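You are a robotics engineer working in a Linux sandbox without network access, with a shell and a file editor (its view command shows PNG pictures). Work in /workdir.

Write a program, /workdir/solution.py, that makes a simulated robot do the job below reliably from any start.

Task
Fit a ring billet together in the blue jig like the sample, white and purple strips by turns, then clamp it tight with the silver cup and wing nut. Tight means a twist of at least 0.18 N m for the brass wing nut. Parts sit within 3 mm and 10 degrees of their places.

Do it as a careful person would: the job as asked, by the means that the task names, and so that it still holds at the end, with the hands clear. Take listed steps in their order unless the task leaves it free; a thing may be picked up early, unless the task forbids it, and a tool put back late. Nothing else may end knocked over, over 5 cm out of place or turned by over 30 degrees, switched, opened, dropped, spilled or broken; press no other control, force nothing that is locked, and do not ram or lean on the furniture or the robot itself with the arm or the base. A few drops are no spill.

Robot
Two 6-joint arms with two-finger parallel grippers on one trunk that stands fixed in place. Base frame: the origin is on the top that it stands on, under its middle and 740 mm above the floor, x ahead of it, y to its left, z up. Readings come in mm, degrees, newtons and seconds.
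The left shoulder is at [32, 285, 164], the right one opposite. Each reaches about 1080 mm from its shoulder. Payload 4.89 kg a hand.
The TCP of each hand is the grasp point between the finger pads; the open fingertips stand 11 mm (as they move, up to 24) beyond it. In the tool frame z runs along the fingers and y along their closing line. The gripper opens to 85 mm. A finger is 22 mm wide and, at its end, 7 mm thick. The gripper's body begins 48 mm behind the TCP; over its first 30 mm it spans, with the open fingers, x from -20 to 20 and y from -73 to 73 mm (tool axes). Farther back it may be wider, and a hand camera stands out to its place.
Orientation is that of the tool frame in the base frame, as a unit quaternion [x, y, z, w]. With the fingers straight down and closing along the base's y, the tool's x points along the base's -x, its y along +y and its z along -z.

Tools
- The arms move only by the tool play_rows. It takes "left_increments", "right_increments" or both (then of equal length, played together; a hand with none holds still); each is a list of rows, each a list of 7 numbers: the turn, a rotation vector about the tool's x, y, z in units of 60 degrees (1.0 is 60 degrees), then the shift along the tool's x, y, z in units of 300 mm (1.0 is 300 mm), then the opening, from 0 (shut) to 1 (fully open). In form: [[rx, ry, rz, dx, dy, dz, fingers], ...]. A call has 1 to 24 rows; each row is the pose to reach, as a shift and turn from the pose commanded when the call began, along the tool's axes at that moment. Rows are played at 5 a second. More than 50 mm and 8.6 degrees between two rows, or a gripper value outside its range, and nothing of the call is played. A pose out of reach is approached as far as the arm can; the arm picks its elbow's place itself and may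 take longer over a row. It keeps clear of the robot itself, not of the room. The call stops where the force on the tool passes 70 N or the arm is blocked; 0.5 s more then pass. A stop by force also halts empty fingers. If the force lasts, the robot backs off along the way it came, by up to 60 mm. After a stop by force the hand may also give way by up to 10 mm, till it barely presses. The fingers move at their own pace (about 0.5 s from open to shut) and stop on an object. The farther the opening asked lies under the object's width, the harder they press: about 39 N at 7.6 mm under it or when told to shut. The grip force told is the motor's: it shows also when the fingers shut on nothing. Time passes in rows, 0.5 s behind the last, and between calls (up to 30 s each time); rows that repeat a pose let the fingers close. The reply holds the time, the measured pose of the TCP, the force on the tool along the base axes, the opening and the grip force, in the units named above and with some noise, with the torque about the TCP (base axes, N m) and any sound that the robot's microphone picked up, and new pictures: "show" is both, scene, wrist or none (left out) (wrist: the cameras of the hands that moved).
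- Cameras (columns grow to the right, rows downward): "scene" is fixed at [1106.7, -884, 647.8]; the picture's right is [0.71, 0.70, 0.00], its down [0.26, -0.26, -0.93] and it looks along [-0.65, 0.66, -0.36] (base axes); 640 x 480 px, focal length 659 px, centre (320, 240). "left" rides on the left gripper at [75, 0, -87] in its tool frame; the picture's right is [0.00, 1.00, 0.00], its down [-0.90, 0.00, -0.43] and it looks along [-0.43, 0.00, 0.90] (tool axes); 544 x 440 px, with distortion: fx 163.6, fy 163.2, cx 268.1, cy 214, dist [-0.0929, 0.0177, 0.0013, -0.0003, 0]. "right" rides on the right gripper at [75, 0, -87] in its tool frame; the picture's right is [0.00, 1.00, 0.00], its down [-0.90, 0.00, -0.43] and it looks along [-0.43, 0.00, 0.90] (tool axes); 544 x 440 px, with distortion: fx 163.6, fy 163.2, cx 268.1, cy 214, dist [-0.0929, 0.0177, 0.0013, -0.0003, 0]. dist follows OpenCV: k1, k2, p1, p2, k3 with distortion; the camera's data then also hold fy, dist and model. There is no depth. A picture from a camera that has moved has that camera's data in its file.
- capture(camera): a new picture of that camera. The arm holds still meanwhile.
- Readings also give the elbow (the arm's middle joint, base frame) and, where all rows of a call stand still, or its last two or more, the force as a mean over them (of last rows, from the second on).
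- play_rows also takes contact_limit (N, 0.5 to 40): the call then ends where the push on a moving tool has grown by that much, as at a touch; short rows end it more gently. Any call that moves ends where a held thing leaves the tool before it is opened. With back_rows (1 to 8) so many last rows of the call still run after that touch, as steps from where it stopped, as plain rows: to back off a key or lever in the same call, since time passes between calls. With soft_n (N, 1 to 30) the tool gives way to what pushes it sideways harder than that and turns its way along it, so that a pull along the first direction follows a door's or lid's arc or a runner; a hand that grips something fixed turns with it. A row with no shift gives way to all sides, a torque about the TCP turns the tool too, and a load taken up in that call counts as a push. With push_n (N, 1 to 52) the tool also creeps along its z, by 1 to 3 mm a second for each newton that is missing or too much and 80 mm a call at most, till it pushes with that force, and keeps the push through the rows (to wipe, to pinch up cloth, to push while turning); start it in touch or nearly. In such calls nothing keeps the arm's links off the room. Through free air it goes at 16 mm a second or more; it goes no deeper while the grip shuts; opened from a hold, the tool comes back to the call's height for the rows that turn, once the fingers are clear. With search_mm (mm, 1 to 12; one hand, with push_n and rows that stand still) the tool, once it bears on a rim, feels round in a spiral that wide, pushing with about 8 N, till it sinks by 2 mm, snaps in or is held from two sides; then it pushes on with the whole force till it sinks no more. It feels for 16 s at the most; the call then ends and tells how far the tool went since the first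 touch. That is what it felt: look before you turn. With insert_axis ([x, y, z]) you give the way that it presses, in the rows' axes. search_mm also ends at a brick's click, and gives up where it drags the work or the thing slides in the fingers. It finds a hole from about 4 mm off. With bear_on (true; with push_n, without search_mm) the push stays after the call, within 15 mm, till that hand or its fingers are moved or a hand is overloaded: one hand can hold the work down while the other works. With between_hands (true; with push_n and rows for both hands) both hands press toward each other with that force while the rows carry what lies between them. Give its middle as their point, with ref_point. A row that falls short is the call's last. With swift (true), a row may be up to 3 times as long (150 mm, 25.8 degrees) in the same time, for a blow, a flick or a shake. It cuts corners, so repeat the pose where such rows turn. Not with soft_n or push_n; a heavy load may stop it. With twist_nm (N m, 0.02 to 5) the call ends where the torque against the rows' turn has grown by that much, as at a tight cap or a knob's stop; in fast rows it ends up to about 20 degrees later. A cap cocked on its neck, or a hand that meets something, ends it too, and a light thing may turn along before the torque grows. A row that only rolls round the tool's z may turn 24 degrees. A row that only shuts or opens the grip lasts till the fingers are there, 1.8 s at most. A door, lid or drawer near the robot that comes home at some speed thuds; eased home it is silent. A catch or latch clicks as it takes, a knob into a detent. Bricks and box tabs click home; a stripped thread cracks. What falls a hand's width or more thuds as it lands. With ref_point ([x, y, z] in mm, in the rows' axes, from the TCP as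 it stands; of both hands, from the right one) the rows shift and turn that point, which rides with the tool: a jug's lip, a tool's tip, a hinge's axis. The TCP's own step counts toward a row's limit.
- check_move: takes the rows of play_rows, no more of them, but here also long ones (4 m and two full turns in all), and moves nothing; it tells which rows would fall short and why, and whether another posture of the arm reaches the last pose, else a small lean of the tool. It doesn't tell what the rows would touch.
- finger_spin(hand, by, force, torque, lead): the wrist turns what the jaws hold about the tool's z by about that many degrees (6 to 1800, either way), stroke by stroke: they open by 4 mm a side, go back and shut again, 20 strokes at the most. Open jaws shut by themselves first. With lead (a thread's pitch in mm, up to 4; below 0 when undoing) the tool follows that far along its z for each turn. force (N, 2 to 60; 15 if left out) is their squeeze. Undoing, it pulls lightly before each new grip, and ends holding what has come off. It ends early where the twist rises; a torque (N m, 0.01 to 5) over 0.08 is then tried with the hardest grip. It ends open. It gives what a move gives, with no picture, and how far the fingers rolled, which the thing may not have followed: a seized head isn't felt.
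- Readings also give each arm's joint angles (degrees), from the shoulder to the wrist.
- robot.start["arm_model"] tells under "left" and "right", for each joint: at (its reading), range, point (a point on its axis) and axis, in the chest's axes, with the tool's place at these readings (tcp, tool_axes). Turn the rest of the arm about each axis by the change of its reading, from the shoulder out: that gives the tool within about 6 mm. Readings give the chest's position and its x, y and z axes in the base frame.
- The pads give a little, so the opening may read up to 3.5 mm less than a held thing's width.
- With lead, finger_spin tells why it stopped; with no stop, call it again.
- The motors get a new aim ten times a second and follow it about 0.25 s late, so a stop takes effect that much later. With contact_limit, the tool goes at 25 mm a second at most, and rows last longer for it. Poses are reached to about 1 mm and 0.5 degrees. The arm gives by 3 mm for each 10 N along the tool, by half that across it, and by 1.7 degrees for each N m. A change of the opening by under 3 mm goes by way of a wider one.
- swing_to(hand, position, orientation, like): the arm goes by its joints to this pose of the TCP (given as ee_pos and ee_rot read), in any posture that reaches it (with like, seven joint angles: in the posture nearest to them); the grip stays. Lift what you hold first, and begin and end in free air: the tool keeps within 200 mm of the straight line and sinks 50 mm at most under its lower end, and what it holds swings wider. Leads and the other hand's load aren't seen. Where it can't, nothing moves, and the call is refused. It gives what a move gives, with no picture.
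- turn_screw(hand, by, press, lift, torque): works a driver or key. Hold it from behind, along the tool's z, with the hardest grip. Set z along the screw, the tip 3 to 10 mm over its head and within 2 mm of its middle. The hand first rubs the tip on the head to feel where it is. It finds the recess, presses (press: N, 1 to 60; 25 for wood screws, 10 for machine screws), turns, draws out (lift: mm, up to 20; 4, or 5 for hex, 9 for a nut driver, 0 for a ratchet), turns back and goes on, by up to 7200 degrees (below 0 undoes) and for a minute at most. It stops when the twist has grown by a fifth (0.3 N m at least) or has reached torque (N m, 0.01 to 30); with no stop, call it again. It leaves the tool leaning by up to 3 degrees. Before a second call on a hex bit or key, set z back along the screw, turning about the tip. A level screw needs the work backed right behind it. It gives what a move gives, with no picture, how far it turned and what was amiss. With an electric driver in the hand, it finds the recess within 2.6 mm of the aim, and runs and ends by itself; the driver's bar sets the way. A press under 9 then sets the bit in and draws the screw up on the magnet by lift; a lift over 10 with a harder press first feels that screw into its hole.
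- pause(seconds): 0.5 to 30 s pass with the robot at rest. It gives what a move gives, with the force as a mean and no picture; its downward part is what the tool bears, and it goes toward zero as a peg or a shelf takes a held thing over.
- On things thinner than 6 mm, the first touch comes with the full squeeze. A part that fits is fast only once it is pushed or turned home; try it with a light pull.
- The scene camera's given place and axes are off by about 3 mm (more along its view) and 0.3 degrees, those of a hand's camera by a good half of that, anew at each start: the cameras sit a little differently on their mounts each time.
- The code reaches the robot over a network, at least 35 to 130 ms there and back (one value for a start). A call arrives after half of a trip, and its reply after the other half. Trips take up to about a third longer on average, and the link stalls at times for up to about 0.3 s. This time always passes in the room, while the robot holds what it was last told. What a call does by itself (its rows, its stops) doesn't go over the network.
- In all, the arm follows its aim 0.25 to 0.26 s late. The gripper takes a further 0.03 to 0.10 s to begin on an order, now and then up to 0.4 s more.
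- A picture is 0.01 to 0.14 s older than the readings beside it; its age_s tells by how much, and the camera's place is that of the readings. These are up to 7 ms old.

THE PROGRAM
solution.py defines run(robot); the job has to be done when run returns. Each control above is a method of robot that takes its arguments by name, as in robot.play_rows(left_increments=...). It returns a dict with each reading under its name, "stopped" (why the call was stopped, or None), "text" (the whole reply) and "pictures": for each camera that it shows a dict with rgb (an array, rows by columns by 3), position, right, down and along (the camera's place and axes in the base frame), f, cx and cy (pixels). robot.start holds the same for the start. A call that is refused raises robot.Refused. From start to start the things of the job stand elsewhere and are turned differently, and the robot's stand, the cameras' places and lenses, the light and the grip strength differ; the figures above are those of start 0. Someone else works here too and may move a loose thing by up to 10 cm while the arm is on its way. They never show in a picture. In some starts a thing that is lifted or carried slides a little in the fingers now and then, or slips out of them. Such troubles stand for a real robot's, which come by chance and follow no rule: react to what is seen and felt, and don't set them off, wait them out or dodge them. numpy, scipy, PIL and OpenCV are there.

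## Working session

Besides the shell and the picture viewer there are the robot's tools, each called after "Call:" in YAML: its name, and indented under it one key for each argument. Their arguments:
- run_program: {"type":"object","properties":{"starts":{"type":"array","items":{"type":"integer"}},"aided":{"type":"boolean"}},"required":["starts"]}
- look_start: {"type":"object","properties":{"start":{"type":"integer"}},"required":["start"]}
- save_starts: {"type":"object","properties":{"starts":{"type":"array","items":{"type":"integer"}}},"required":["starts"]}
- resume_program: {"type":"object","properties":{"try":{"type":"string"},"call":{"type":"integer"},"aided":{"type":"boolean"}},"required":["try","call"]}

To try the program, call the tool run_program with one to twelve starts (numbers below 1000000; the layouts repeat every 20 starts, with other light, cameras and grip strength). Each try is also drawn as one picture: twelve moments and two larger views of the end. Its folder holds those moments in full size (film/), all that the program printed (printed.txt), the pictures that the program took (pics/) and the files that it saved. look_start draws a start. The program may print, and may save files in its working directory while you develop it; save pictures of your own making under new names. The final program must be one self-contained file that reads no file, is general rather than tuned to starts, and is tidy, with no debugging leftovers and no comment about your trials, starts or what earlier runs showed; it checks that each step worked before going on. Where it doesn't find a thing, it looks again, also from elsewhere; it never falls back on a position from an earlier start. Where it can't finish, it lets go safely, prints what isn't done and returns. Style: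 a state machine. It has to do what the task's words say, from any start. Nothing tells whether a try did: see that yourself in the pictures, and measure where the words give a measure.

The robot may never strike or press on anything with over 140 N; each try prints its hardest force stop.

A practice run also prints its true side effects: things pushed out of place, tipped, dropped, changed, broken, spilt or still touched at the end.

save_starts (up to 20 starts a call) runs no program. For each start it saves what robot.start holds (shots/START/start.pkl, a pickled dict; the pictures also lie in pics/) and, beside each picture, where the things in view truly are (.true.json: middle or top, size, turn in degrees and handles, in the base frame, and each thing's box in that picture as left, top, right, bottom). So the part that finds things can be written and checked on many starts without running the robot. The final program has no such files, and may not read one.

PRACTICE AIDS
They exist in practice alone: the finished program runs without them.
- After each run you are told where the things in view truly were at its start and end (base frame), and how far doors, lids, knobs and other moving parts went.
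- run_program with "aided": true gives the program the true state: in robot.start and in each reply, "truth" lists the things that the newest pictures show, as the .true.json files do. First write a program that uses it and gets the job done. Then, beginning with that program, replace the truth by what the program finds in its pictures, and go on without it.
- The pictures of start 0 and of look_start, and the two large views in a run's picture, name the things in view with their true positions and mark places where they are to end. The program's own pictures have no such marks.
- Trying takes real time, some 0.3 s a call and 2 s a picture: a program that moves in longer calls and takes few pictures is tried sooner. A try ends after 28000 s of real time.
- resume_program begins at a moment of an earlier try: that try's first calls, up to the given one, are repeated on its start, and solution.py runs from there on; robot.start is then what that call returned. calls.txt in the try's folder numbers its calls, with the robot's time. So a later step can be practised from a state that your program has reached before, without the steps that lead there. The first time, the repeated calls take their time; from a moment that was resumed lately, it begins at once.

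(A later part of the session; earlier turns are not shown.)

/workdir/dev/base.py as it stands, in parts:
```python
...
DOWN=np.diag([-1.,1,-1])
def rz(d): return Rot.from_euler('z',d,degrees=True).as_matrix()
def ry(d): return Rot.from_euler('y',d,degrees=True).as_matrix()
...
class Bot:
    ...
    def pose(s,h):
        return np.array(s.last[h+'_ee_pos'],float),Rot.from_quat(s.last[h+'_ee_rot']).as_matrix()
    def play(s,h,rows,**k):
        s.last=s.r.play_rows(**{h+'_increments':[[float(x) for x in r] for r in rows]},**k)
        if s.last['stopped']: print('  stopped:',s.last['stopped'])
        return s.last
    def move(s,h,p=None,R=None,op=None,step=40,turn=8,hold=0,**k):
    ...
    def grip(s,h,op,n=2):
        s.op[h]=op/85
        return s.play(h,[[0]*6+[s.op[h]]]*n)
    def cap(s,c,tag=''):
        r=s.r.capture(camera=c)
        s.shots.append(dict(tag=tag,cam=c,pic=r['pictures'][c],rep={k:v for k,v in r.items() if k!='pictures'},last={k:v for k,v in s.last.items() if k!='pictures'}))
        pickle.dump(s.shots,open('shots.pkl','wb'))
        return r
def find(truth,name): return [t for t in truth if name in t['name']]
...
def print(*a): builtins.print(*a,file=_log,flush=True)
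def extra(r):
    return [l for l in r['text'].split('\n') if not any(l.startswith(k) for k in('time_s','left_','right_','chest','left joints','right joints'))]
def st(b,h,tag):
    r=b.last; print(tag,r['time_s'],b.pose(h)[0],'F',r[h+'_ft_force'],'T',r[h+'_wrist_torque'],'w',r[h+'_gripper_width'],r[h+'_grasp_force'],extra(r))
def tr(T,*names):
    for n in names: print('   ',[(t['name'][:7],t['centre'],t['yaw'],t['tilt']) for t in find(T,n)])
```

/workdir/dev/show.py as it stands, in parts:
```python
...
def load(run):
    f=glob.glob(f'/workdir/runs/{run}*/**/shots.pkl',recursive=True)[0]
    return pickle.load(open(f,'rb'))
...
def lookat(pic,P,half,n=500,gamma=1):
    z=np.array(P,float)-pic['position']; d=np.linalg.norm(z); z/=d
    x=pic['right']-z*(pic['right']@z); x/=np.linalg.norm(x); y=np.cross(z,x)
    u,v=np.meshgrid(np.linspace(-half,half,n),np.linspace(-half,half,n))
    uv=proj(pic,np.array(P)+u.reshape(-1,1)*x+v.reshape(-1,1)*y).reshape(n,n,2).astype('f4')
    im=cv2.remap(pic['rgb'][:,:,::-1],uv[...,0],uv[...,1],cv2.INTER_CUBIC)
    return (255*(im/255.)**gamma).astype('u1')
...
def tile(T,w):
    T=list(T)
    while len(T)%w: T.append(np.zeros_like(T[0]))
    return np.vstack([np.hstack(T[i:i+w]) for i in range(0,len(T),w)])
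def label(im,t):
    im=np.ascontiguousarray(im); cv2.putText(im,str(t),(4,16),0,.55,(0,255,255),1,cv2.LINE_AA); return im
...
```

```bash
cd /workdir; cat runs/006*/log.txt | grep -v "white m\|  stopped" | sed 's/the force on the tool changed by as much as was asked; the commanded pose now lies on the row.s line, as far along as the tool got/CL/' | cut -c1-500
```

```text
    [('blue bi', [282.0, 60.0, 64.0], 90.0, 0)]
    [('silver ', [452.0, 133.0, 8.0], -89.0, 0)]
    [('brass w', [352.0, 274.0, 19.0], -41.0, 0)]
    [('slotted', [282.0, 60.0, 55.0], -103.0, 0)]
s1 127.7 [287.1  80.5 130.4] F [-0.2, -1.5, 1.3] T [-0.09, 0.02, 0.01] w 7.8 38.6 ["stopped in row 2 (right hand): CL"]
    [('slotted', [282.0, 60.0, 55.0], -103.0, 0)]
    [('blue bi', [282.0, 60.0, 64.0], 90.0, 0)]
touch85 140.0 [ 420.2 -301.1   10.9] F [-0.5, 0.4, 0.4] T [0.01, -0.01, 0.02] w 84.7 0.5 ["stopped in row 24 (right hand): CL"]
touch60 144.9 [ 419.6 -299.9   18.9] F [0.0, 0.5, 0.6] T [0.02, -0.03, 0.0] w 60.2 0.2 ["stopped in row 15 (right hand): CL"]
touch47 149.2 [ 419.8 -300.    21.3] F [0.5, 0.3, 0.5] T [0.0, 0.02, 0.02] w 47.4 0.0 ["stopped in row 13 (right hand): CL"]
touch35 153.2 [ 420.6 -299.5   23. ] F [0.5, -0.1, 0.8] T [0.01, -0.03, 0.01] w 35.2 0.0 ["stopped in row 12 (right hand): CL"]
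touch16 157.0 [ 420.1 -300.5   24.3] F [0.2, -0.5, 0.5] T [0.03, -0.03, 0.05] w 16.2 0.1 ["stopped in row 10 (right hand): CL"]
touch0 160.8 [ 420.1 -299.9   23.8] F [0.3, -0.2, -0.4] T [-0.02, -0.01, 0.01] w 0.0 29.1 ["stopped in row 10 (right hand): CL"]
    [('silver ', [452.0, 133.0, 8.0], -89.0, 0)]
    [('brass w', [352.0, 274.0, 19.0], -41.0, 0)]
    [('silver ', [452.0, 133.0, 8.0], -89.0, 0)]
    [('brass w', [352.0, 274.0, 19.0], -41.0, 0)]
cupgrip 172.9 [452.  132.8  25.2] F [0.3, -0.2, 0.4] T [0.03, -0.02, -0.01] w 47.8 38.4 []
    [('silver ', [282.0, 60.0, 132.0], -89.0, 0)]
cupin 190.4 [281.8  60.1 116.3] F [-0.4, 0.3, 1.6] T [0.0, 0.01, -0.01] w 47.8 38.1 ["stopped in row 2 (left hand): CL"]
    [('silver ', [282.0, 60.0, 99.0], -89.0, 0)]
    [('blue bi', [282.0, 60.0, 64.0], 90.0, 0)]
    [('silver ', [282.0, 60.0, 98.0], -89.0, 0)]
    [('blue bi', [282.0, 60.0, 64.0], 90.0, 0)]
    [('slotted', [282.0, 60.0, 55.0], -103.0, 0)]
    [('brass w', [352.0, 274.0, 19.0], -41.0, 0)]
    [('brass w', [352.0, 274.0, 19.0], -41.0, 0)]
nutgrip 201.4 [352.8 273.7  36.3] F [-0.3, 0.4, -0.7] T [0.05, 0.01, 0.01] w 16.0 38.8 []
    [('brass w', [281.0, 60.0, 134.0], 0.0, 1)]
nuton 208.3 [281.8  59.6 144.9] F [1.3, -0.6, 0.5] T [0.05, -0.03, 0.03] w 16.0 38.5 ["stopped in row 6 (left hand): CL"]
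    [('brass w', [281.0, 60.0, 128.0], 0.0, 1)]
    [('blue bi', [282.0, 60.0, 64.0], 90.0, 0)]
spin 242.1 [282.   59.8 143.1] F [-0.5, 0.7, -0.6] T [0.0, 0.01, -0.01] w 45.5 0.0 ['fingers rolled: 360.0', 'strokes: 5']
    [('brass w', [282.0, 60.0, 123.0], -15.0, 0)]
    [('blue bi', [282.0, 60.0, 64.0], 112.0, 0)]
    [('silver ', [282.0, 60.0, 98.0], -68.0, 0)]
    [('slotted', [282.0, 60.0, 55.0], -82.0, 0)]
spin 308.8 [282.6  59.5 140.9] F [0.0, -1.1, -0.3] T [0.02, -0.03, 0.01] w 25.6 0.0 ['fingers rolled: 1090.0', 'strokes: 7']
    [('brass w', [282.0, 60.0, 123.0], -38.0, 0)]
    [('blue bi', [282.0, 60.0, 64.0], 112.0, 0)]
    [('silver ', [282.0, 60.0, 98.0], -68.0, 0)]
    [('slotted', [282.0, 60.0, 55.0], -82.0, 0)]
spin 376.5 [282.1  60.3 138.2] F [-0.2, -0.3, 0.0] T [0.02, 0.0, 0.03] w 25.6 0.0 ['fingers rolled: 1080.0', 'strokes: 7']
    [('brass w', [282.0, 60.0, 123.0], -39.0, 0)]
    [('blue bi', [282.0, 60.0, 64.0], 112.0, 0)]
    [('silver ', [282.0, 60.0, 98.0], -68.0, 0)]
    [('slotted', [282.0, 60.0, 55.0], -82.0, 0)]
spin 443.6 [282.   60.5 136.4] F [-0.1, 0.5, 0.5] T [0.0, 0.0, -0.02] w 25.6 0.0 ['fingers rolled: 1080.0', 'strokes: 7']
    [('brass w', [282.0, 60.0, 123.0], -39.0, 0)]
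    [('blue bi', [282.0, 60.0, 64.0], 112.0, 0)]
    [('silver ', [282.0, 60.0, 98.0], -68.0, 0)]
    [('slotted', [283.0, 60.0, 55.0], -82.0, 0)]
```

```bash
cd /workdir; cat > dev/t1.py <<'E'
from show import *
S=load('006'); 
print([(i,s['tag']) for i,s in enumerate(S)])
def crop(i): return label(cv2.resize(S[i]['pic']['rgb'][140:300,188:348,::-1],(500,500),interpolation=cv2.INTER_CUBIC),f"{i} {S[i]['tag']}")
T=[crop(4),lookat(S[6]['pic'],[450,-13,239],45),crop(7),crop(9),crop(11),crop(12),crop(13),crop(14),lookat(S[18]['pic'],[284,59,170],70)]
cv2.imwrite('/workdir/v/a.png',tile(T,3))
E
cd dev; python3 t1.py
```

```text
[(0, ''), (1, 'sdone'), (2, 'pre'), (3, 'pre'), (4, 'cupgrip'), (5, 'cupunder'), (6, 'cupunder'), (7, 'cupover'), (8, 'cupin'), (9, 'cupdone'), (10, 'nutpre'), (11, 'nutgrip'), (12, 'nutover'), (13, 'nuton'), (14, 'spin'), (15, 'spin'), (16, 'spin'), (17, 'spin'), (18, '')]
```

View /workdir/v/a.png

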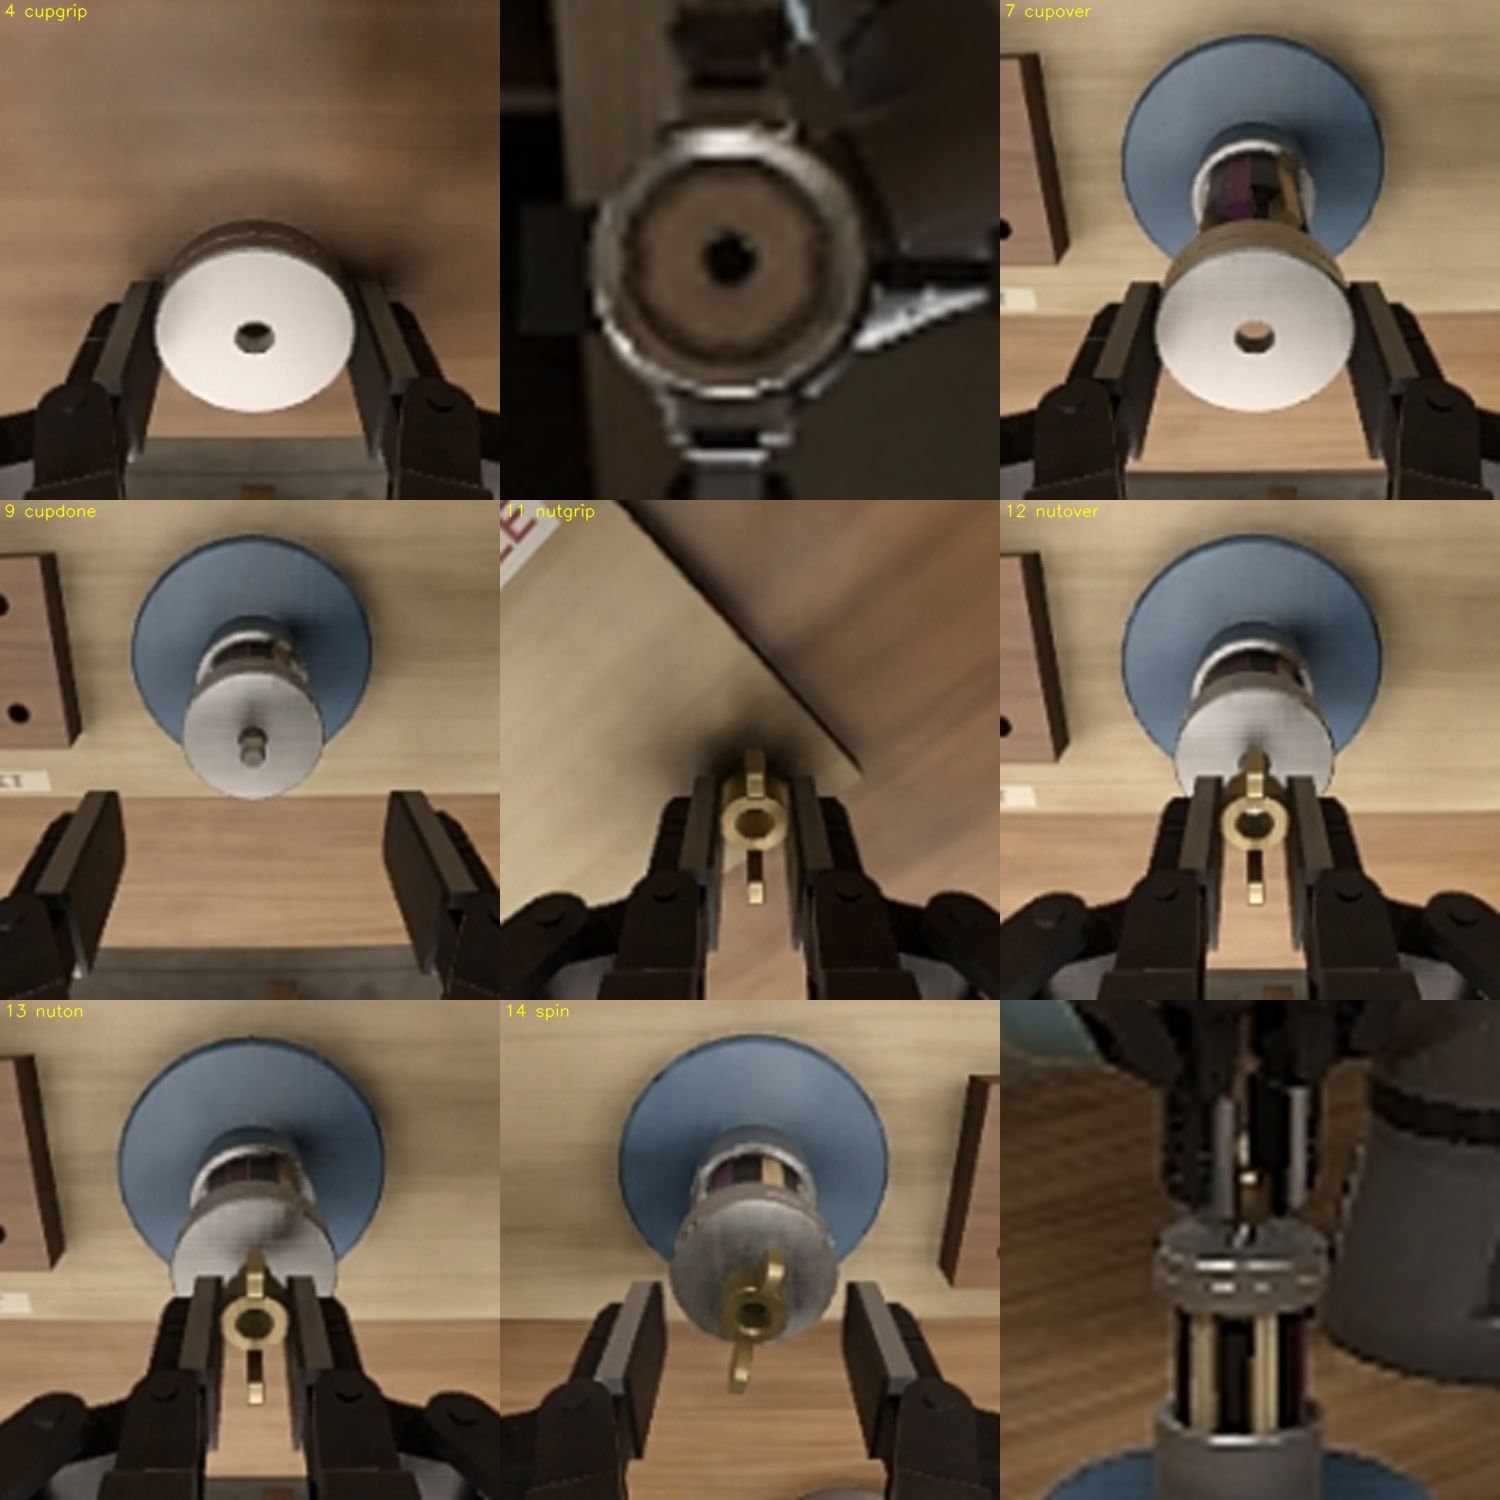

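```bash
cd /workdir; grep -n " 208\.\| 206\.\| 207\." runs/006*/calls.txt; python3 - <<'E'
s=open('/workdir/dev/base.py').read()
s=s.replace("        if s.last['stopped']: print('  stopped:',s.last['stopped'])\n","")
s=s.replace("return [l for l","return [l.replace(\"the force on the tool changed by as much as was asked; the commanded pose now lies on the row's line, as far along as the tool got\",'CL') for l")
s=s.replace("    for n in names: print('   ',[(t['name'][:7],t['centre'],t['yaw'],t['tilt']) for t in find(T,n)])","    print('   ',[(n,[int(x) for x in t['centre']],t['yaw'],t['tilt']) for n in names for t in find(T,n)])")
open('/workdir/dev/base.py','w').write(s)
E
cat > dev/e5.py <<'E'
def run(robot):
    b=Bot(robot)
    J=np.array([282,60,0.]); h='left'
    for i in range(16):
        t=time.time()
        rows=[[0,0,22.5*k/60,0,0,0,0] for k in range(1,9)]
        if i<2: b.play(h,rows,push_n=4,twist_nm=0.25)
        else: b.play(h,[[0,0,22.5*k/60,0,0,0.625*k/8/300,0] for k in range(1,9)],twist_nm=0.25)
        st(b,h,'turn%d'%i); stop=b.last['stopped']
        if stop:
            b.last=robot.pause(seconds=.5); st(b,h,'pause')
        b.grip(h,52,1); 
        p=b.pose(h)[0]
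        T=b.cap(h,'spin')['truth']; tr(T,'nut','jig','cup','core')
        if stop: break
        n=find(T,'nut')[0]
        b.play(h,[[0,0,-22.5*k/60,0,0,0,52/85] for k in range(1,9)])
        b.move(h,[282,60,n['centre'][2]-10+27],rz((n['yaw']+90)%180-90)@DOWN)
        b.grip(h,0,1); st(b,h,' grip'); print(time.time()-t)
    b.move(h,b.pose(h)[0]+[0,0,60],op=52); b.cap('scene')
E
cat dev/base.py dev/e5.py > solution.py
```

```text
177:177 206.4 s play_rows
178:178 206.5 s capture
179:179 208.3 s play_rows
180:180 208.3 s capture
```

Call:
resume_program:
  try: "006_start1"
  call: 179
  aided: true

```text
start 1: the program ran to its end; ended at 306 s after 78 calls; force stops 0; side effects: none; picture: runs/007_start1/film.png
truly, at the start (base frame, mm): blue billet jig middle [282.0, 60.0, 64.0], turned 90.0 degrees; slotted black core middle [420.0, 235.0, 30.0], turned -111.0 degrees; white maple strip middle [304.0, -145.0, 46.0], turned 90.0 degrees; purple purpleheart strip middle [304.0, -100.0, 46.0], turned 90.0 degrees; white maple strip middle [250.0, -100.0, 46.0], turned 90.0 degrees; purple purpleheart strip middle [304.0, -55.0, 46.0], turned 90.0 degrees; white maple strip middle [250.0, -55.0, 46.0], turned 90.0 degrees; purple purpleheart strip middle [250.0, -145.0, 46.0], turned 90.0 degrees; silver clamp cup middle [452.0, 133.0, 8.0], turned -89.0 degrees; brass wing nut middle [352.0, 274.0, 19.0], turned -41.0 degrees; glued sample billet middle [232.0, 260.0, 46.0], turned 90.0 degrees; ring billet board middle [282.0, 60.0, 16.0], turned 90.0 degrees
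truly, at the end (base frame, mm): blue billet jig middle [282.0, 60.0, 64.0], turned 89.0 degrees; slotted black core middle [282.0, 60.0, 55.0], turned -104.0 degrees; white maple strip middle [293.0, 50.0, 62.0], turned 47.0 degrees; purple purpleheart strip middle [296.0, 64.0, 62.0], turned 106.0 degrees; purple purpleheart strip middle [269.0, 56.0, 62.0], turned 106.0 degrees; white maple strip middle [279.0, 46.0, 62.0], turned 168.0 degrees; purple purpleheart strip middle [286.0, 74.0, 62.0], turned 169.0 degrees; silver clamp cup middle [282.0, 60.0, 98.0], turned -90.0 degrees; brass wing nut middle [282.0, 60.0, 116.0], turned -102.0 degrees; ring billet board middle [282.0, 60.0, 16.0], turned 90.0 degrees; glued sample billet middle [232.0, 260.0, 46.0], turned 90.0 degrees
```

```bash
cd /workdir; cat runs/007*/log.txt | cut -c1-400
```

```text
turn0 210.7 [280.9  60.  140.3] F [-0.6, 1.9, 2.9] T [-0.01, -0.01, 0.06] w 16.4 38.9 []
    [('nut', [281, 60, 123], -180.0, 0), ('jig', [281, 60, 64], 90.0, 0), ('cup', [281, 60, 98], -89.0, 0), ('core', [282, 60, 55], -103.0, 0)]
 grip 215.9 [282.1  59.9 141. ] F [2.3, 2.6, 0.0] T [0.02, -0.04, -0.02] w 16.4 38.9 []
14.263509273529053
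turn1 218.3 [281.   60.  140.3] F [-3.2, 2.8, 3.9] T [0.11, 0.05, 0.0] w 16.4 38.3 []
    [('nut', [282, 60, 122], 0.0, 0), ('jig', [282, 60, 64], 90.0, 0), ('cup', [281, 60, 98], -89.0, 0), ('core', [282, 60, 55], -103.0, 0)]
 grip 223.9 [281.9  60.1 139.2] F [0.2, 0.7, 0.8] T [0.07, -0.01, -0.04] w 16.3 39.1 []
12.018208980560303
turn2 226.1 [281.5  59.9 138.4] F [-2.6, 3.1, 0.1] T [0.22, 0.15, 0.02] w 16.3 38.6 []
    [('nut', [282, 60, 122], 180.0, 0), ('jig', [282, 60, 64], 90.0, 0), ('cup', [281, 60, 98], -89.0, 0), ('core', [282, 60, 55], -103.0, 0)]
 grip 231.3 [282.4  59.8 139.7] F [0.5, 0.4, 0.9] T [0.01, 0.01, 0.0] w 16.6 39.2 []
11.047636032104492
turn3 233.5 [281.3  60.1 139.1] F [-5.9, -3.8, 2.8] T [0.0, 0.04, 0.01] w 16.6 38.4 []
    [('nut', [282, 60, 121], 0.0, 0), ('jig', [282, 60, 64], 89.0, 0), ('cup', [281, 60, 98], -89.0, 0), ('core', [282, 60, 55], -103.0, 0)]
 grip 239.1 [281.6  60.1 137.7] F [-2.6, -3.4, 0.9] T [0.05, -0.01, -0.02] w 16.5 38.4 []
11.983010530471802
turn4 241.3 [281.8  60.2 137.3] F [0.7, 0.9, 0.5] T [-0.03, 0.0, 0.0] w 16.5 38.8 []
    [('nut', [282, 60, 121], -180.0, 0), ('jig', [282, 60, 64], 89.0, 0), ('cup', [281, 60, 98], -89.0, 0), ('core', [282, 60, 55], -103.0, 0)]
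 grip 246.6 [281.9  60.3 137.9] F [0.1, 1.7, 0.2] T [0.0, -0.02, -0.02] w 16.4 38.7 []
13.327115774154663
turn5 248.7 [281.3  60.3 137.3] F [-3.0, -2.5, 0.8] T [0.03, 0.01, 0.05] w 16.4 38.5 []
    [('nut', [282, 60, 120], 0.0, 0), ('jig', [282, 60, 64], 89.0, 0), ('cup', [281, 60, 98], -89.0, 0), ('core', [282, 60, 55], -103.0, 0)]
 grip 253.9 [282.4  60.1 137.4] F [0.8, 1.5, 0.2] T [0.03, -0.03, -0.04] w 16.3 38.4 []
14.901466846466064
turn6 256.1 [281.4  60.  136.7] F [0.6, -0.1, 2.7] T [0.04, 0.0, 0.04] w 16.3 38.8 []
    [('nut', [282, 60, 119], 180.0, 0), ('jig', [282, 60, 64], 89.0, 0), ('cup', [281, 60, 98], -89.0, 0), ('core', [282, 60, 55], -104.0, 0)]
 grip 261.1 [282.3  60.2 135.9] F [2.7, -3.4, -0.6] T [0.02, 0.0, 0.02] w 16.5 38.7 []
12.77687406539917
turn7 263.3 [281.   60.2 135.3] F [-2.0, 2.9, 0.8] T [0.02, 0.03, 0.02] w 16.5 38.8 []
    [('nut', [282, 60, 119], -1.0, 0), ('jig', [282, 60, 64], 89.0, 0), ('cup', [281, 60, 98], -89.0, 0), ('core', [282, 60, 55], -104.0, 0)]
 grip 269.3 [282.3  60.3 135.4] F [0.9, -1.4, 0.0] T [0.03, -0.04, 0.01] w 16.3 39.4 []
14.640803575515747
turn8 271.5 [281.3  60.4 135. ] F [-3.9, -0.6, -0.1] T [0.15, 0.08, 0.05] w 16.3 38.7 []
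    [('nut', [282, 60, 118], 179.0, 0), ('jig', [282, 60, 64], 89.0, 0), ('cup', [281, 60, 98], -89.0, 0), ('core', [282, 60, 55], -104.0, 0)]
 grip 277.3 [281.3  60.  135.1] F [0.7, 3.2, 0.8] T [0.07, -0.02, 0.01] w 16.6 39.1 []
13.715105056762695
turn9 280.3 [282.1  60.  134.5] F [1.0, 0.2, -0.2] T [0.01, 0.08, -0.01] w 16.6 39.5 []
    [('nut', [282, 60, 117], -1.0, 0), ('jig', [282, 60, 64], 89.0, 0), ('cup', [281, 60, 98], -89.0, 0), ('core', [282, 60, 55], -104.0, 0)]
 grip 285.5 [282.3  60.2 133.9] F [0.8, 0.7, 0.5] T [0.04, 0.01, -0.04] w 16.4 38.8 []
16.05830454826355
turn10 287.7 [281.2  60.1 133.2] F [-2.9, 2.3, 0.9] T [0.03, -0.05, 0.02] w 16.4 39.3 []
    [('nut', [282, 60, 117], 178.0, 0), ('jig', [282, 60, 64], 89.0, 0), ('cup', [281, 60, 98], -89.0, 0), ('core', [282, 60, 55], -104.0, 0)]
 grip 293.1 [282.1  60.2 133.8] F [0.3, -2.2, 0.9] T [-0.07, -0.04, 0.03] w 16.4 39.1 []
15.191294431686401
turn11 295.3 [281.7  60.3 133.1] F [-4.1, -1.6, 1.3] T [-0.14, 0.06, 0.02] w 16.4 38.7 []
    [('nut', [282, 60, 116], -2.0, 0), ('jig', [282, 60, 64], 89.0, 0), ('cup', [282, 60, 98], -90.0, 0), ('core', [282, 60, 55], -104.0, 0)]
 grip 300.9 [281.2  60.2 132.6] F [1.4, 0.2, -0.6] T [0.03, -0.03, 0.0] w 16.6 38.4 []
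15.502785444259644
turn12 302.8 [281.4  59.7 132.3] F [-0.7, -2.0, -0.9] T [0.0, 0.07, -0.09] w 16.8 38.9 ['stopped in row 7 (left hand): the torque grew by the amount asked; the commanded pose is now the measured one']
pause 303.8 [281.4  59.7 132.3] F [-1.0, -1.7, 1.1] T [-0.01, 0.02, -0.07] w 16.8 39.1 []
    [('nut', [282, 60, 116], -102.0, 0), ('jig', [282, 60, 64], 89.0, 0), ('cup', [282, 60, 98], -90.0, 1), ('core', [282, 60, 55], -104.0, 0)]
```

```bash
cd /workdir; grep -n " 30[0-3]\." runs/007*/calls.txt; cat > dev/e6.py <<'E'
def run(robot):
    b=Bot(robot)
    h='left'
    def yaw(): 
        R=b.pose(h)[1]; return round(float(np.degrees(np.arctan2(-R[1,0],-R[0,0]))),1)
    print(yaw())
    for i in range(14):
        b.play(h,[[0,0,4/60,0,0,0,0]]*6); st(b,h,'t %s'%yaw())
        T=b.cap(h,'spin')['truth']; tr(T,'nut','jig','cup')
    b.move(h,b.pose(h)[0]+[0,0,15],step=5); b.last=robot.pause(seconds=1); st(b,h,'lift')
E
cat dev/base.py dev/e6.py > solution.py
```

```text
251:251 300.9 s play_rows
252:252 302.8 s play_rows
253:253 303.8 s pause
```

Call:
resume_program:
  try: "007_start1"
  call: 253
  aided: true

```text
start 1: the program ran to its end; ended at 333 s after 30 calls; force stops 0; side effects: rb nut is still touched; picture: runs/008_start1/film.png
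truly, at the start (base frame, mm): blue billet jig middle [282.0, 60.0, 64.0], turned 90.0 degrees; slotted black core middle [420.0, 235.0, 30.0], turned -111.0 degrees; white maple strip middle [304.0, -145.0, 46.0], turned 90.0 degrees; purple purpleheart strip middle [304.0, -100.0, 46.0], turned 90.0 degrees; white maple strip middle [250.0, -100.0, 46.0], turned 90.0 degrees; purple purpleheart strip middle [304.0, -55.0, 46.0], turned 90.0 degrees; white maple strip middle [250.0, -55.0, 46.0], turned 90.0 degrees; purple purpleheart strip middle [250.0, -145.0, 46.0], turned 90.0 degrees; silver clamp cup middle [452.0, 133.0, 8.0], turned -89.0 degrees; brass wing nut middle [352.0, 274.0, 19.0], turned -41.0 degrees; glued sample billet middle [232.0, 260.0, 46.0], turned 90.0 degrees; ring billet board middle [282.0, 60.0, 16.0], turned 90.0 degrees
truly, at the end (base frame, mm): blue billet jig middle [282.0, 60.0, 79.0], turned 74.0 degrees; slotted black core middle [282.0, 60.0, 70.0], turned -119.0 degrees; white maple strip middle [289.0, 48.0, 77.0], turned 31.0 degrees; purple purpleheart strip middle [296.0, 60.0, 77.0], turned 91.0 degrees; white maple strip middle [275.0, 48.0, 77.0], turned 153.0 degrees; silver clamp cup middle [281.0, 61.0, 114.0], turned -105.0 degrees; brass wing nut middle [281.0, 60.0, 131.0], turned -144.0 degrees; ring billet board middle [282.0, 60.0, 16.0], turned 90.0 degrees; glued sample billet middle [232.0, 260.0, 46.0], turned 90.0 degrees
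```

```bash
cd /workdir; cat runs/008*/log.txt | cut -c1-300
```

```text
-117.9
t -121.4 305.6 [281.8  59.9 132.2] F [0.0, 0.0, 1.0] T [0.03, 0.0, 0.0] w 16.6 38.6 []
    [('nut', [282, 60, 116], -105.0, 0), ('jig', [282, 60, 64], 89.0, 0), ('cup', [282, 60, 98], -90.0, 1)]
t -125.2 307.5 [281.8  59.9 132.2] F [-0.2, -0.1, 0.0] T [0.02, 0.0, 0.07] w 16.6 38.6 []
    [('nut', [282, 60, 116], -109.0, 0), ('jig', [282, 60, 64], 89.0, 0), ('cup', [282, 60, 98], -90.0, 0)]
t -129.3 309.4 [281.8  59.9 132.2] F [1.1, 0.2, -0.8] T [0.0, 0.07, 0.14] w 16.6 39.1 []
    [('nut', [282, 60, 116], -112.0, 0), ('jig', [282, 60, 64], 89.0, 0), ('cup', [281, 61, 98], -90.0, 1)]
t -133.5 311.2 [281.6  60.  132.2] F [-0.8, 0.2, 0.4] T [0.03, 0.05, 0.07] w 16.6 39.0 []
    [('nut', [282, 60, 116], -112.0, 0), ('jig', [282, 60, 64], 89.0, 0), ('cup', [281, 61, 98], -90.0, 1)]
t -137.5 313.1 [281.6  60.  132.2] F [-0.7, 1.1, 1.2] T [-0.01, -0.05, 0.04] w 16.6 38.7 []
    [('nut', [282, 60, 116], -112.0, 0), ('jig', [282, 60, 64], 89.0, 0), ('cup', [281, 61, 98], -90.0, 1)]
t -141.2 314.9 [281.8  60.2 132.2] F [0.6, 0.5, -0.2] T [-0.03, 0.02, 0.18] w 16.4 39.1 []
    [('nut', [282, 60, 116], -113.0, 0), ('jig', [282, 60, 64], 89.0, 0), ('cup', [281, 60, 98], -90.0, 1)]
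t -144.9 316.8 [281.8  60.2 132.2] F [-0.4, 1.1, 0.2] T [0.0, -0.02, 0.29] w 16.4 38.5 []
    [('nut', [282, 60, 116], -116.0, 0), ('jig', [282, 60, 64], 89.0, 0), ('cup', [281, 60, 98], -90.0, 1)]
t -148.8 318.7 [281.8  60.3 132.2] F [-0.6, -1.0, 0.0] T [0.02, 0.02, 0.34] w 16.4 38.8 []
    [('nut', [282, 60, 116], -120.0, 0), ('jig', [282, 60, 64], 89.0, 0), ('cup', [281, 60, 98], -90.0, 1)]
t -152.7 320.5 [281.9  60.3 132.2] F [-0.9, 0.6, 0.1] T [-0.04, 0.04, 0.37] w 16.4 38.7 []
    [('nut', [282, 60, 116], -123.0, 0), ('jig', [282, 60, 64], 89.0, 0), ('cup', [281, 60, 98], -90.0, 1)]
t -157.0 322.4 [281.8  60.3 132.2] F [-0.6, -0.2, -0.1] T [0.03, -0.05, 0.38] w 16.9 38.8 []
    [('nut', [282, 60, 116], -127.0, 0), ('jig', [282, 60, 64], 87.0, 0), ('cup', [281, 60, 98], -92.0, 1)]
t -160.9 324.3 [281.9  60.4 132.2] F [1.4, -1.4, 0.2] T [-0.01, 0.02, 0.42] w 16.9 39.1 []
    [('nut', [282, 60, 116], -131.0, 0), ('jig', [282, 60, 64], 86.0, 0), ('cup', [281, 60, 98], -93.0, 1)]
t -164.8 326.1 [281.5  60.3 132.1] F [-0.5, 0.0, -0.4] T [0.12, -0.12, 0.37] w 16.9 38.8 []
    [('nut', [282, 60, 116], -135.0, 0), ('jig', [282, 60, 64], 84.0, 0), ('cup', [281, 61, 98], -96.0, 1)]
t -168.9 328.0 [281.1  59.8 132.1] F [-0.4, 0.0, -0.4] T [-0.02, -0.1, 0.37] w 16.9 38.9 []
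    [('nut', [281, 60, 116], -139.0, 0), ('jig', [281, 60, 64], 81.0, 0), ('cup', [280, 60, 98], -99.0, 1)]
t -172.8 329.9 [281.6  60.4 132. ] F [-1.5, 1.6, 0.7] T [-0.09, 0.01, 0.34] w 16.9 38.3 []
    [('nut', [282, 60, 116], -143.0, 0), ('jig', [282, 60, 64], 78.0, 0), ('cup', [281, 61, 98], -102.0, 1)]
lift 332.9 [281.3  60.5 147.1] F [-0.1, -0.4, -14.5] T [0.0, 0.0, -0.02] w 16.4 38.5 []
```

```bash
cd /workdir
cat > dev/e7.py <<'E'
def run(robot):
    b=Bot(robot); T=robot.start['truth']
    J=np.array(find(T,'jig')[0]['centre'])*[1,1,0]
    def camat(h,c,R,tag):
        r=b.move(h,np.array(c)-R@np.array([75,0,-87.]),R,hold=1,step=48,turn=8.4)
        return b.cap(h,tag)['truth']
    park={'left':[400,430,300],'right':[400,-430,300]}
    T=camat('left',[290,200,390],DOWN,'survey')+camat('right',[290,-170,390],DOWN,'survey')+b.cap('scene','survey')['truth']
    def view(h,P,yaw,back,up,tag,tilt=0,side=0):
        return camat(h,np.array(P)+rz(yaw)@[-back,side,up],rz(yaw)@ry(tilt)@DOWN,tag)
    b.move('left',park['left'])
    for h in ('right','left'):
        for yaw,back,z,tilt in ((-70,30,240,0),(0,-70,260,25),(0,140,250,-15),(70,30,240,0)):
            view(h,J,yaw,back,z,'cal',tilt)
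        if h=='right':
            S=np.mean([t['centre'] for t in find(T,'strip')],0)*[1,1,0]
            view(h,S,0,0,210,'strip'); view(h,S,0,70,210,'strip')
        for n in ('core','cup','nut'):
            c=np.array(find(T,n)[0]['centre'])*[1,1,0]
            if (c[1]>0)!=(h=='left'): continue
            b.move(h,[*b.pose(h)[0][:2],200])
            T=view(h,c,0,0,270,n)+T; c=np.array(find(T,n)[0]['centre'])*[1,1,0]
            z=230 if c[0]<J[0] and abs(c[1]-J[1])<260 else 190 if c[0]<J[0]+60 else 170
            view(h,c,0,0,z,n); view(h,c,0,60,z+15,n,side=60); view(h,c,0,60,z+15,n,side=-60)
        b.move(h,[*b.pose(h)[0][:2],220])
        b.move(h,park[h],DOWN)
    b.cap('scene','end')
E
cat dev/base.py dev/e7.py > solution.py
```

```text
(no output)
```

Call:
run_program:
  starts: [23,25,28,34,36,39]
  aided: true

```text
start 23: the program ran to its end; ended at 62 s after 58 calls; force stops 0; side effects: none; picture: runs/009_start23/film.png
truly, at the start (base frame, mm): blue billet jig middle [282.0, 110.0, 64.0], turned 90.0 degrees; slotted black core middle [407.0, 54.0, 30.0], turned -109.0 degrees; white maple strip middle [304.0, -95.0, 46.0], turned 90.0 degrees; purple purpleheart strip middle [304.0, -50.0, 46.0], turned 90.0 degrees; white maple strip middle [250.0, -50.0, 46.0], turned 90.0 degrees; purple purpleheart strip middle [304.0, -5.0, 46.0], turned 90.0 degrees; white maple strip middle [250.0, -5.0, 46.0], turned 90.0 degrees; purple purpleheart strip middle [250.0, -95.0, 46.0], turned 90.0 degrees; silver clamp cup middle [420.0, 141.0, 8.0], turned 126.0 degrees; brass wing nut middle [357.0, 361.0, 12.0], turned -80.0 degrees
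truly, at the end (base frame, mm): blue billet jig middle [282.0, 110.0, 64.0], turned 90.0 degrees; slotted black core middle [407.0, 54.0, 30.0], turned -109.0 degrees; white maple strip middle [304.0, -95.0, 46.0], turned 90.0 degrees; purple purpleheart strip middle [304.0, -50.0, 46.0], turned 90.0 degrees; white maple strip middle [250.0, -50.0, 46.0], turned 90.0 degrees; purple purpleheart strip middle [304.0, -5.0, 46.0], turned 90.0 degrees; white maple strip middle [250.0, -5.0, 46.0], turned 90.0 degrees; purple purpleheart strip middle [250.0, -95.0, 46.0], turned 90.0 degrees; silver clamp cup middle [420.0, 141.0, 8.0], turned 126.0 degrees; brass wing nut middle [357.0, 361.0, 12.0], turned -80.0 degrees; glued sample billet middle [232.0, 310.0, 46.0], turned 90.0 degrees

start 25: the program ran to its end; ended at 64 s after 58 calls; force stops 0; side effects: pressed on wallx- with the arm or base; picture: runs/009_start25/film.png
truly, at the start (base frame, mm): blue billet jig middle [332.0, 60.0, 64.0], turned 90.0 degrees; slotted black core middle [193.0, 122.0, 18.0], turned 3.0 degrees; white maple strip middle [354.0, -145.0, 46.0], turned 90.0 degrees; purple purpleheart strip middle [354.0, -100.0, 46.0], turned 90.0 degrees; white maple strip middle [300.0, -100.0, 46.0], turned 90.0 degrees; purple purpleheart strip middle [354.0, -55.0, 46.0], turned 90.0 degrees; white maple strip middle [300.0, -55.0, 46.0], turned 90.0 degrees; purple purpleheart strip middle [300.0, -145.0, 46.0], turned 90.0 degrees; silver clamp cup middle [490.0, 135.0, 8.0], turned -40.0 degrees; brass wing nut middle [510.0, 216.0, 10.0], turned 85.0 degrees; glued sample billet middle [282.0, 260.0, 46.0], turned 90.0 degrees; ring billet board middle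 [332.0, 60.0, 16.0], turned 90.0 degrees
truly, at the end (base frame, mm): blue billet jig middle [332.0, 60.0, 64.0], turned 90.0 degrees; slotted black core middle [193.0, 122.0, 18.0], turned 3.0 degrees; white maple strip middle [354.0, -145.0, 46.0], turned 90.0 degrees; purple purpleheart strip middle [354.0, -100.0, 46.0], turned 90.0 degrees; white maple strip middle [300.0, -100.0, 46.0], turned 90.0 degrees; purple purpleheart strip middle [354.0, -55.0, 46.0], turned 90.0 degrees; white maple strip middle [300.0, -55.0, 46.0], turned 90.0 degrees; purple purpleheart strip middle [300.0, -145.0, 46.0], turned 90.0 degrees; silver clamp cup middle [490.0, 135.0, 8.0], turned -40.0 degrees; brass wing nut middle [510.0, 216.0, 10.0], turned 85.0 degrees; glued sample billet middle [282.0, 260.0, 46.0], turned 90.0 degrees

start 28: the program ran to its end; ended at 58 s after 58 calls; force stops 0; side effects: pressed on wallx- with the arm or base; picture: runs/009_start28/film.png
truly, at the start (base frame, mm): blue billet jig middle [332.0, 60.0, 64.0], turned 90.0 degrees; slotted black core middle [193.0, 99.0, 18.0], turned 6.0 degrees; white maple strip middle [354.0, -145.0, 46.0], turned 90.0 degrees; purple purpleheart strip middle [354.0, -100.0, 46.0], turned 90.0 degrees; white maple strip middle [300.0, -100.0, 46.0], turned 90.0 degrees; purple purpleheart strip middle [354.0, -55.0, 46.0], turned 90.0 degrees; white maple strip middle [300.0, -55.0, 46.0], turned 90.0 degrees; purple purpleheart strip middle [300.0, -145.0, 46.0], turned 90.0 degrees; silver clamp cup middle [420.0, 177.0, 16.0], turned -137.0 degrees; brass wing nut middle [390.0, 291.0, 19.0], turned 91.0 degrees; glued sample billet middle [282.0, 260.0, 46.0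], turned 90.0 degrees; ring billet board middle [332.0, 60.0, 16.0], turned 90.0 degrees
truly, at the end (base frame, mm): blue billet jig middle [332.0, 60.0, 64.0], turned 90.0 degrees; slotted black core middle [193.0, 99.0, 18.0], turned 6.0 degrees; white maple strip middle [354.0, -145.0, 46.0], turned 90.0 degrees; purple purpleheart strip middle [354.0, -100.0, 46.0], turned 90.0 degrees; white maple strip middle [300.0, -100.0, 46.0], turned 90.0 degrees; purple purpleheart strip middle [354.0, -55.0, 46.0], turned 90.0 degrees; white maple strip middle [300.0, -55.0, 46.0], turned 90.0 degrees; purple purpleheart strip middle [300.0, -145.0, 46.0], turned 90.0 degrees; silver clamp cup middle [420.0, 177.0, 16.0], turned -137.0 degrees; brass wing nut middle [390.0, 291.0, 19.0], turned 91.0 degrees; glued sample billet middle [282.0, 260.0, 46.0], turned 90.0 degrees

start 34: the program ran to its end; ended at 60 s after 58 calls; force stops 0; side effects: none; picture: runs/009_start34/film.png
truly, at the start (base frame, mm): blue billet jig middle [353.0, 50.0, 64.0], turned -163.0 degrees; slotted black core middle [203.0, -15.0, 30.0], turned -115.0 degrees; white maple strip middle [354.0, -145.0, 46.0], turned 90.0 degrees; purple purpleheart strip middle [354.0, -100.0, 46.0], turned 90.0 degrees; white maple strip middle [300.0, -100.0, 46.0], turned 90.0 degrees; purple purpleheart strip middle [354.0, -55.0, 46.0], turned 90.0 degrees; white maple strip middle [300.0, -55.0, 46.0], turned 90.0 degrees; purple purpleheart strip middle [300.0, -145.0, 46.0], turned 90.0 degrees; silver clamp cup middle [491.0, 35.0, 8.0], turned 89.0 degrees; brass wing nut middle [426.0, 321.0, 8.0], turned -19.0 degrees; glued sample billet middle [282.0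, 260.0, 46.0], turned 90.0 degrees; ring billet board middle [332.0, 60.0, 16.0], turned 90.0 degrees
truly, at the end (base frame, mm): blue billet jig middle [353.0, 50.0, 64.0], turned -163.0 degrees; slotted black core middle [203.0, -15.0, 30.0], turned -115.0 degrees; white maple strip middle [354.0, -145.0, 46.0], turned 90.0 degrees; purple purpleheart strip middle [354.0, -100.0, 46.0], turned 90.0 degrees; white maple strip middle [300.0, -100.0, 46.0], turned 90.0 degrees; purple purpleheart strip middle [354.0, -55.0, 46.0], turned 90.0 degrees; white maple strip middle [300.0, -55.0, 46.0], turned 90.0 degrees; purple purpleheart strip middle [300.0, -145.0, 46.0], turned 90.0 degrees; silver clamp cup middle [491.0, 35.0, 8.0], turned 89.0 degrees; brass wing nut middle [426.0, 321.0, 8.0], turned -19.0 degrees; ring billet board middle [332.0, 60.0, 16.0], turned 90.0 degrees; glued sample billet middle [282.0, 260.0, 46.0], turned 90.0 degrees

start 36: the program ran to its end; ended at 64 s after 58 calls; force stops 0; side effects: none; picture: runs/009_start36/film.png
truly, at the start (base frame, mm): blue billet jig middle [269.0, -69.0, 64.0], turned -102.0 degrees; slotted black core middle [419.0, -93.0, 18.0], turned -94.0 degrees; white maple strip middle [304.0, -245.0, 46.0], turned 90.0 degrees; purple purpleheart strip middle [304.0, -200.0, 46.0], turned 90.0 degrees; white maple strip middle [250.0, -200.0, 46.0], turned 90.0 degrees; purple purpleheart strip middle [304.0, -155.0, 46.0], turned 90.0 degrees; white maple strip middle [250.0, -155.0, 46.0], turned 90.0 degrees; purple purpleheart strip middle [250.0, -245.0, 46.0], turned 90.0 degrees; silver clamp cup middle [365.0, 88.0, 17.0], turned -113.0 degrees; brass wing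 nut middle [295.0, 193.0, 19.0], turned 112.0 degrees
truly, at the end (base frame, mm): blue billet jig middle [269.0, -69.0, 64.0], turned -102.0 degrees; slotted black core middle [419.0, -93.0, 18.0], turned -94.0 degrees; white maple strip middle [304.0, -245.0, 46.0], turned 90.0 degrees; purple purpleheart strip middle [304.0, -200.0, 46.0], turned 90.0 degrees; white maple strip middle [250.0, -200.0, 46.0], turned 90.0 degrees; purple purpleheart strip middle [304.0, -155.0, 46.0], turned 90.0 degrees; white maple strip middle [250.0, -155.0, 46.0], turned 90.0 degrees; purple purpleheart strip middle [250.0, -245.0, 46.0], turned 90.0 degrees; silver clamp cup middle [365.0, 88.0, 17.0], turned -113.0 degrees; brass wing nut middle [295.0, 193.0, 19.0], turned 112.0 degrees; glued sample billet middle [232.0, 160.0, 46.0], turned 90.0 degrees

start 39: the program ran to its end; ended at 62 s after 58 calls; force stops 0; side effects: none; picture: runs/009_start39/film.png
truly, at the start (base frame, mm): blue billet jig middle [250.0, 21.0, 64.0], turned -179.0 degrees; slotted black core middle [169.0, -124.0, 30.0], turned -42.0 degrees; white maple strip middle [304.0, -195.0, 46.0], turned 90.0 degrees; purple purpleheart strip middle [304.0, -150.0, 46.0], turned 90.0 degrees; white maple strip middle [250.0, -150.0, 46.0], turned 90.0 degrees; purple purpleheart strip middle [304.0, -105.0, 46.0], turned 90.0 degrees; white maple strip middle [250.0, -105.0, 46.0], turned 90.0 degrees; purple purpleheart strip middle [250.0, -195.0, 46.0], turned 90.0 degrees; silver clamp cup middle [361.0, 149.0, 17.0], turned 126.0 degrees; brass wing nut middle [339.0, 270.0, 9.0], turned -14.0 degrees
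truly, at the end (base frame, mm): blue billet jig middle [250.0, 21.0, 64.0], turned -179.0 degrees; slotted black core middle [169.0, -124.0, 30.0], turned -42.0 degrees; white maple strip middle [304.0, -195.0, 46.0], turned 90.0 degrees; purple purpleheart strip middle [304.0, -150.0, 46.0], turned 90.0 degrees; white maple strip middle [250.0, -150.0, 46.0], turned 90.0 degrees; purple purpleheart strip middle [304.0, -105.0, 46.0], turned 90.0 degrees; white maple strip middle [250.0, -105.0, 46.0], turned 90.0 degrees; purple purpleheart strip middle [250.0, -195.0, 46.0], turned 90.0 degrees; silver clamp cup middle [361.0, 149.0, 17.0], turned 126.0 degrees; brass wing nut middle [339.0, 270.0, 9.0], turned -14.0 degrees; ring billet board middle [282.0, 10.0, 16.0], turned 90.0 degrees; glued sample billet middle [232.0, 210.0, 46.0], turned 90.0 degrees; checked ring middle [182.0, -168.0, -239.0], turned 90.0 degrees; blue ring middle [162.0, -231.0, -240.0], turned 90.0 degrees; black ring middle [182.0, -105.0, -240.0], turned 90.0 degrees; red ring middle [117.0, -168.0, -240.0], turned 90.0 degrees
```

```bash
cd /workdir; cat > dev/t1.py <<'E'
from show import *
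T=[]
for s in (23,25,28,34,36,39):
    S=load(f'009_start{s}')
    T+=[label(S[0]['pic']['rgb'][:330,:,::-1],s),label(S[1]['pic']['rgb'][:330,:,::-1],s)]
cv2.imwrite('/workdir/v/a.png',tile(T,3))
E
cd dev; python3 t1.py
```

```text
(no output)
```

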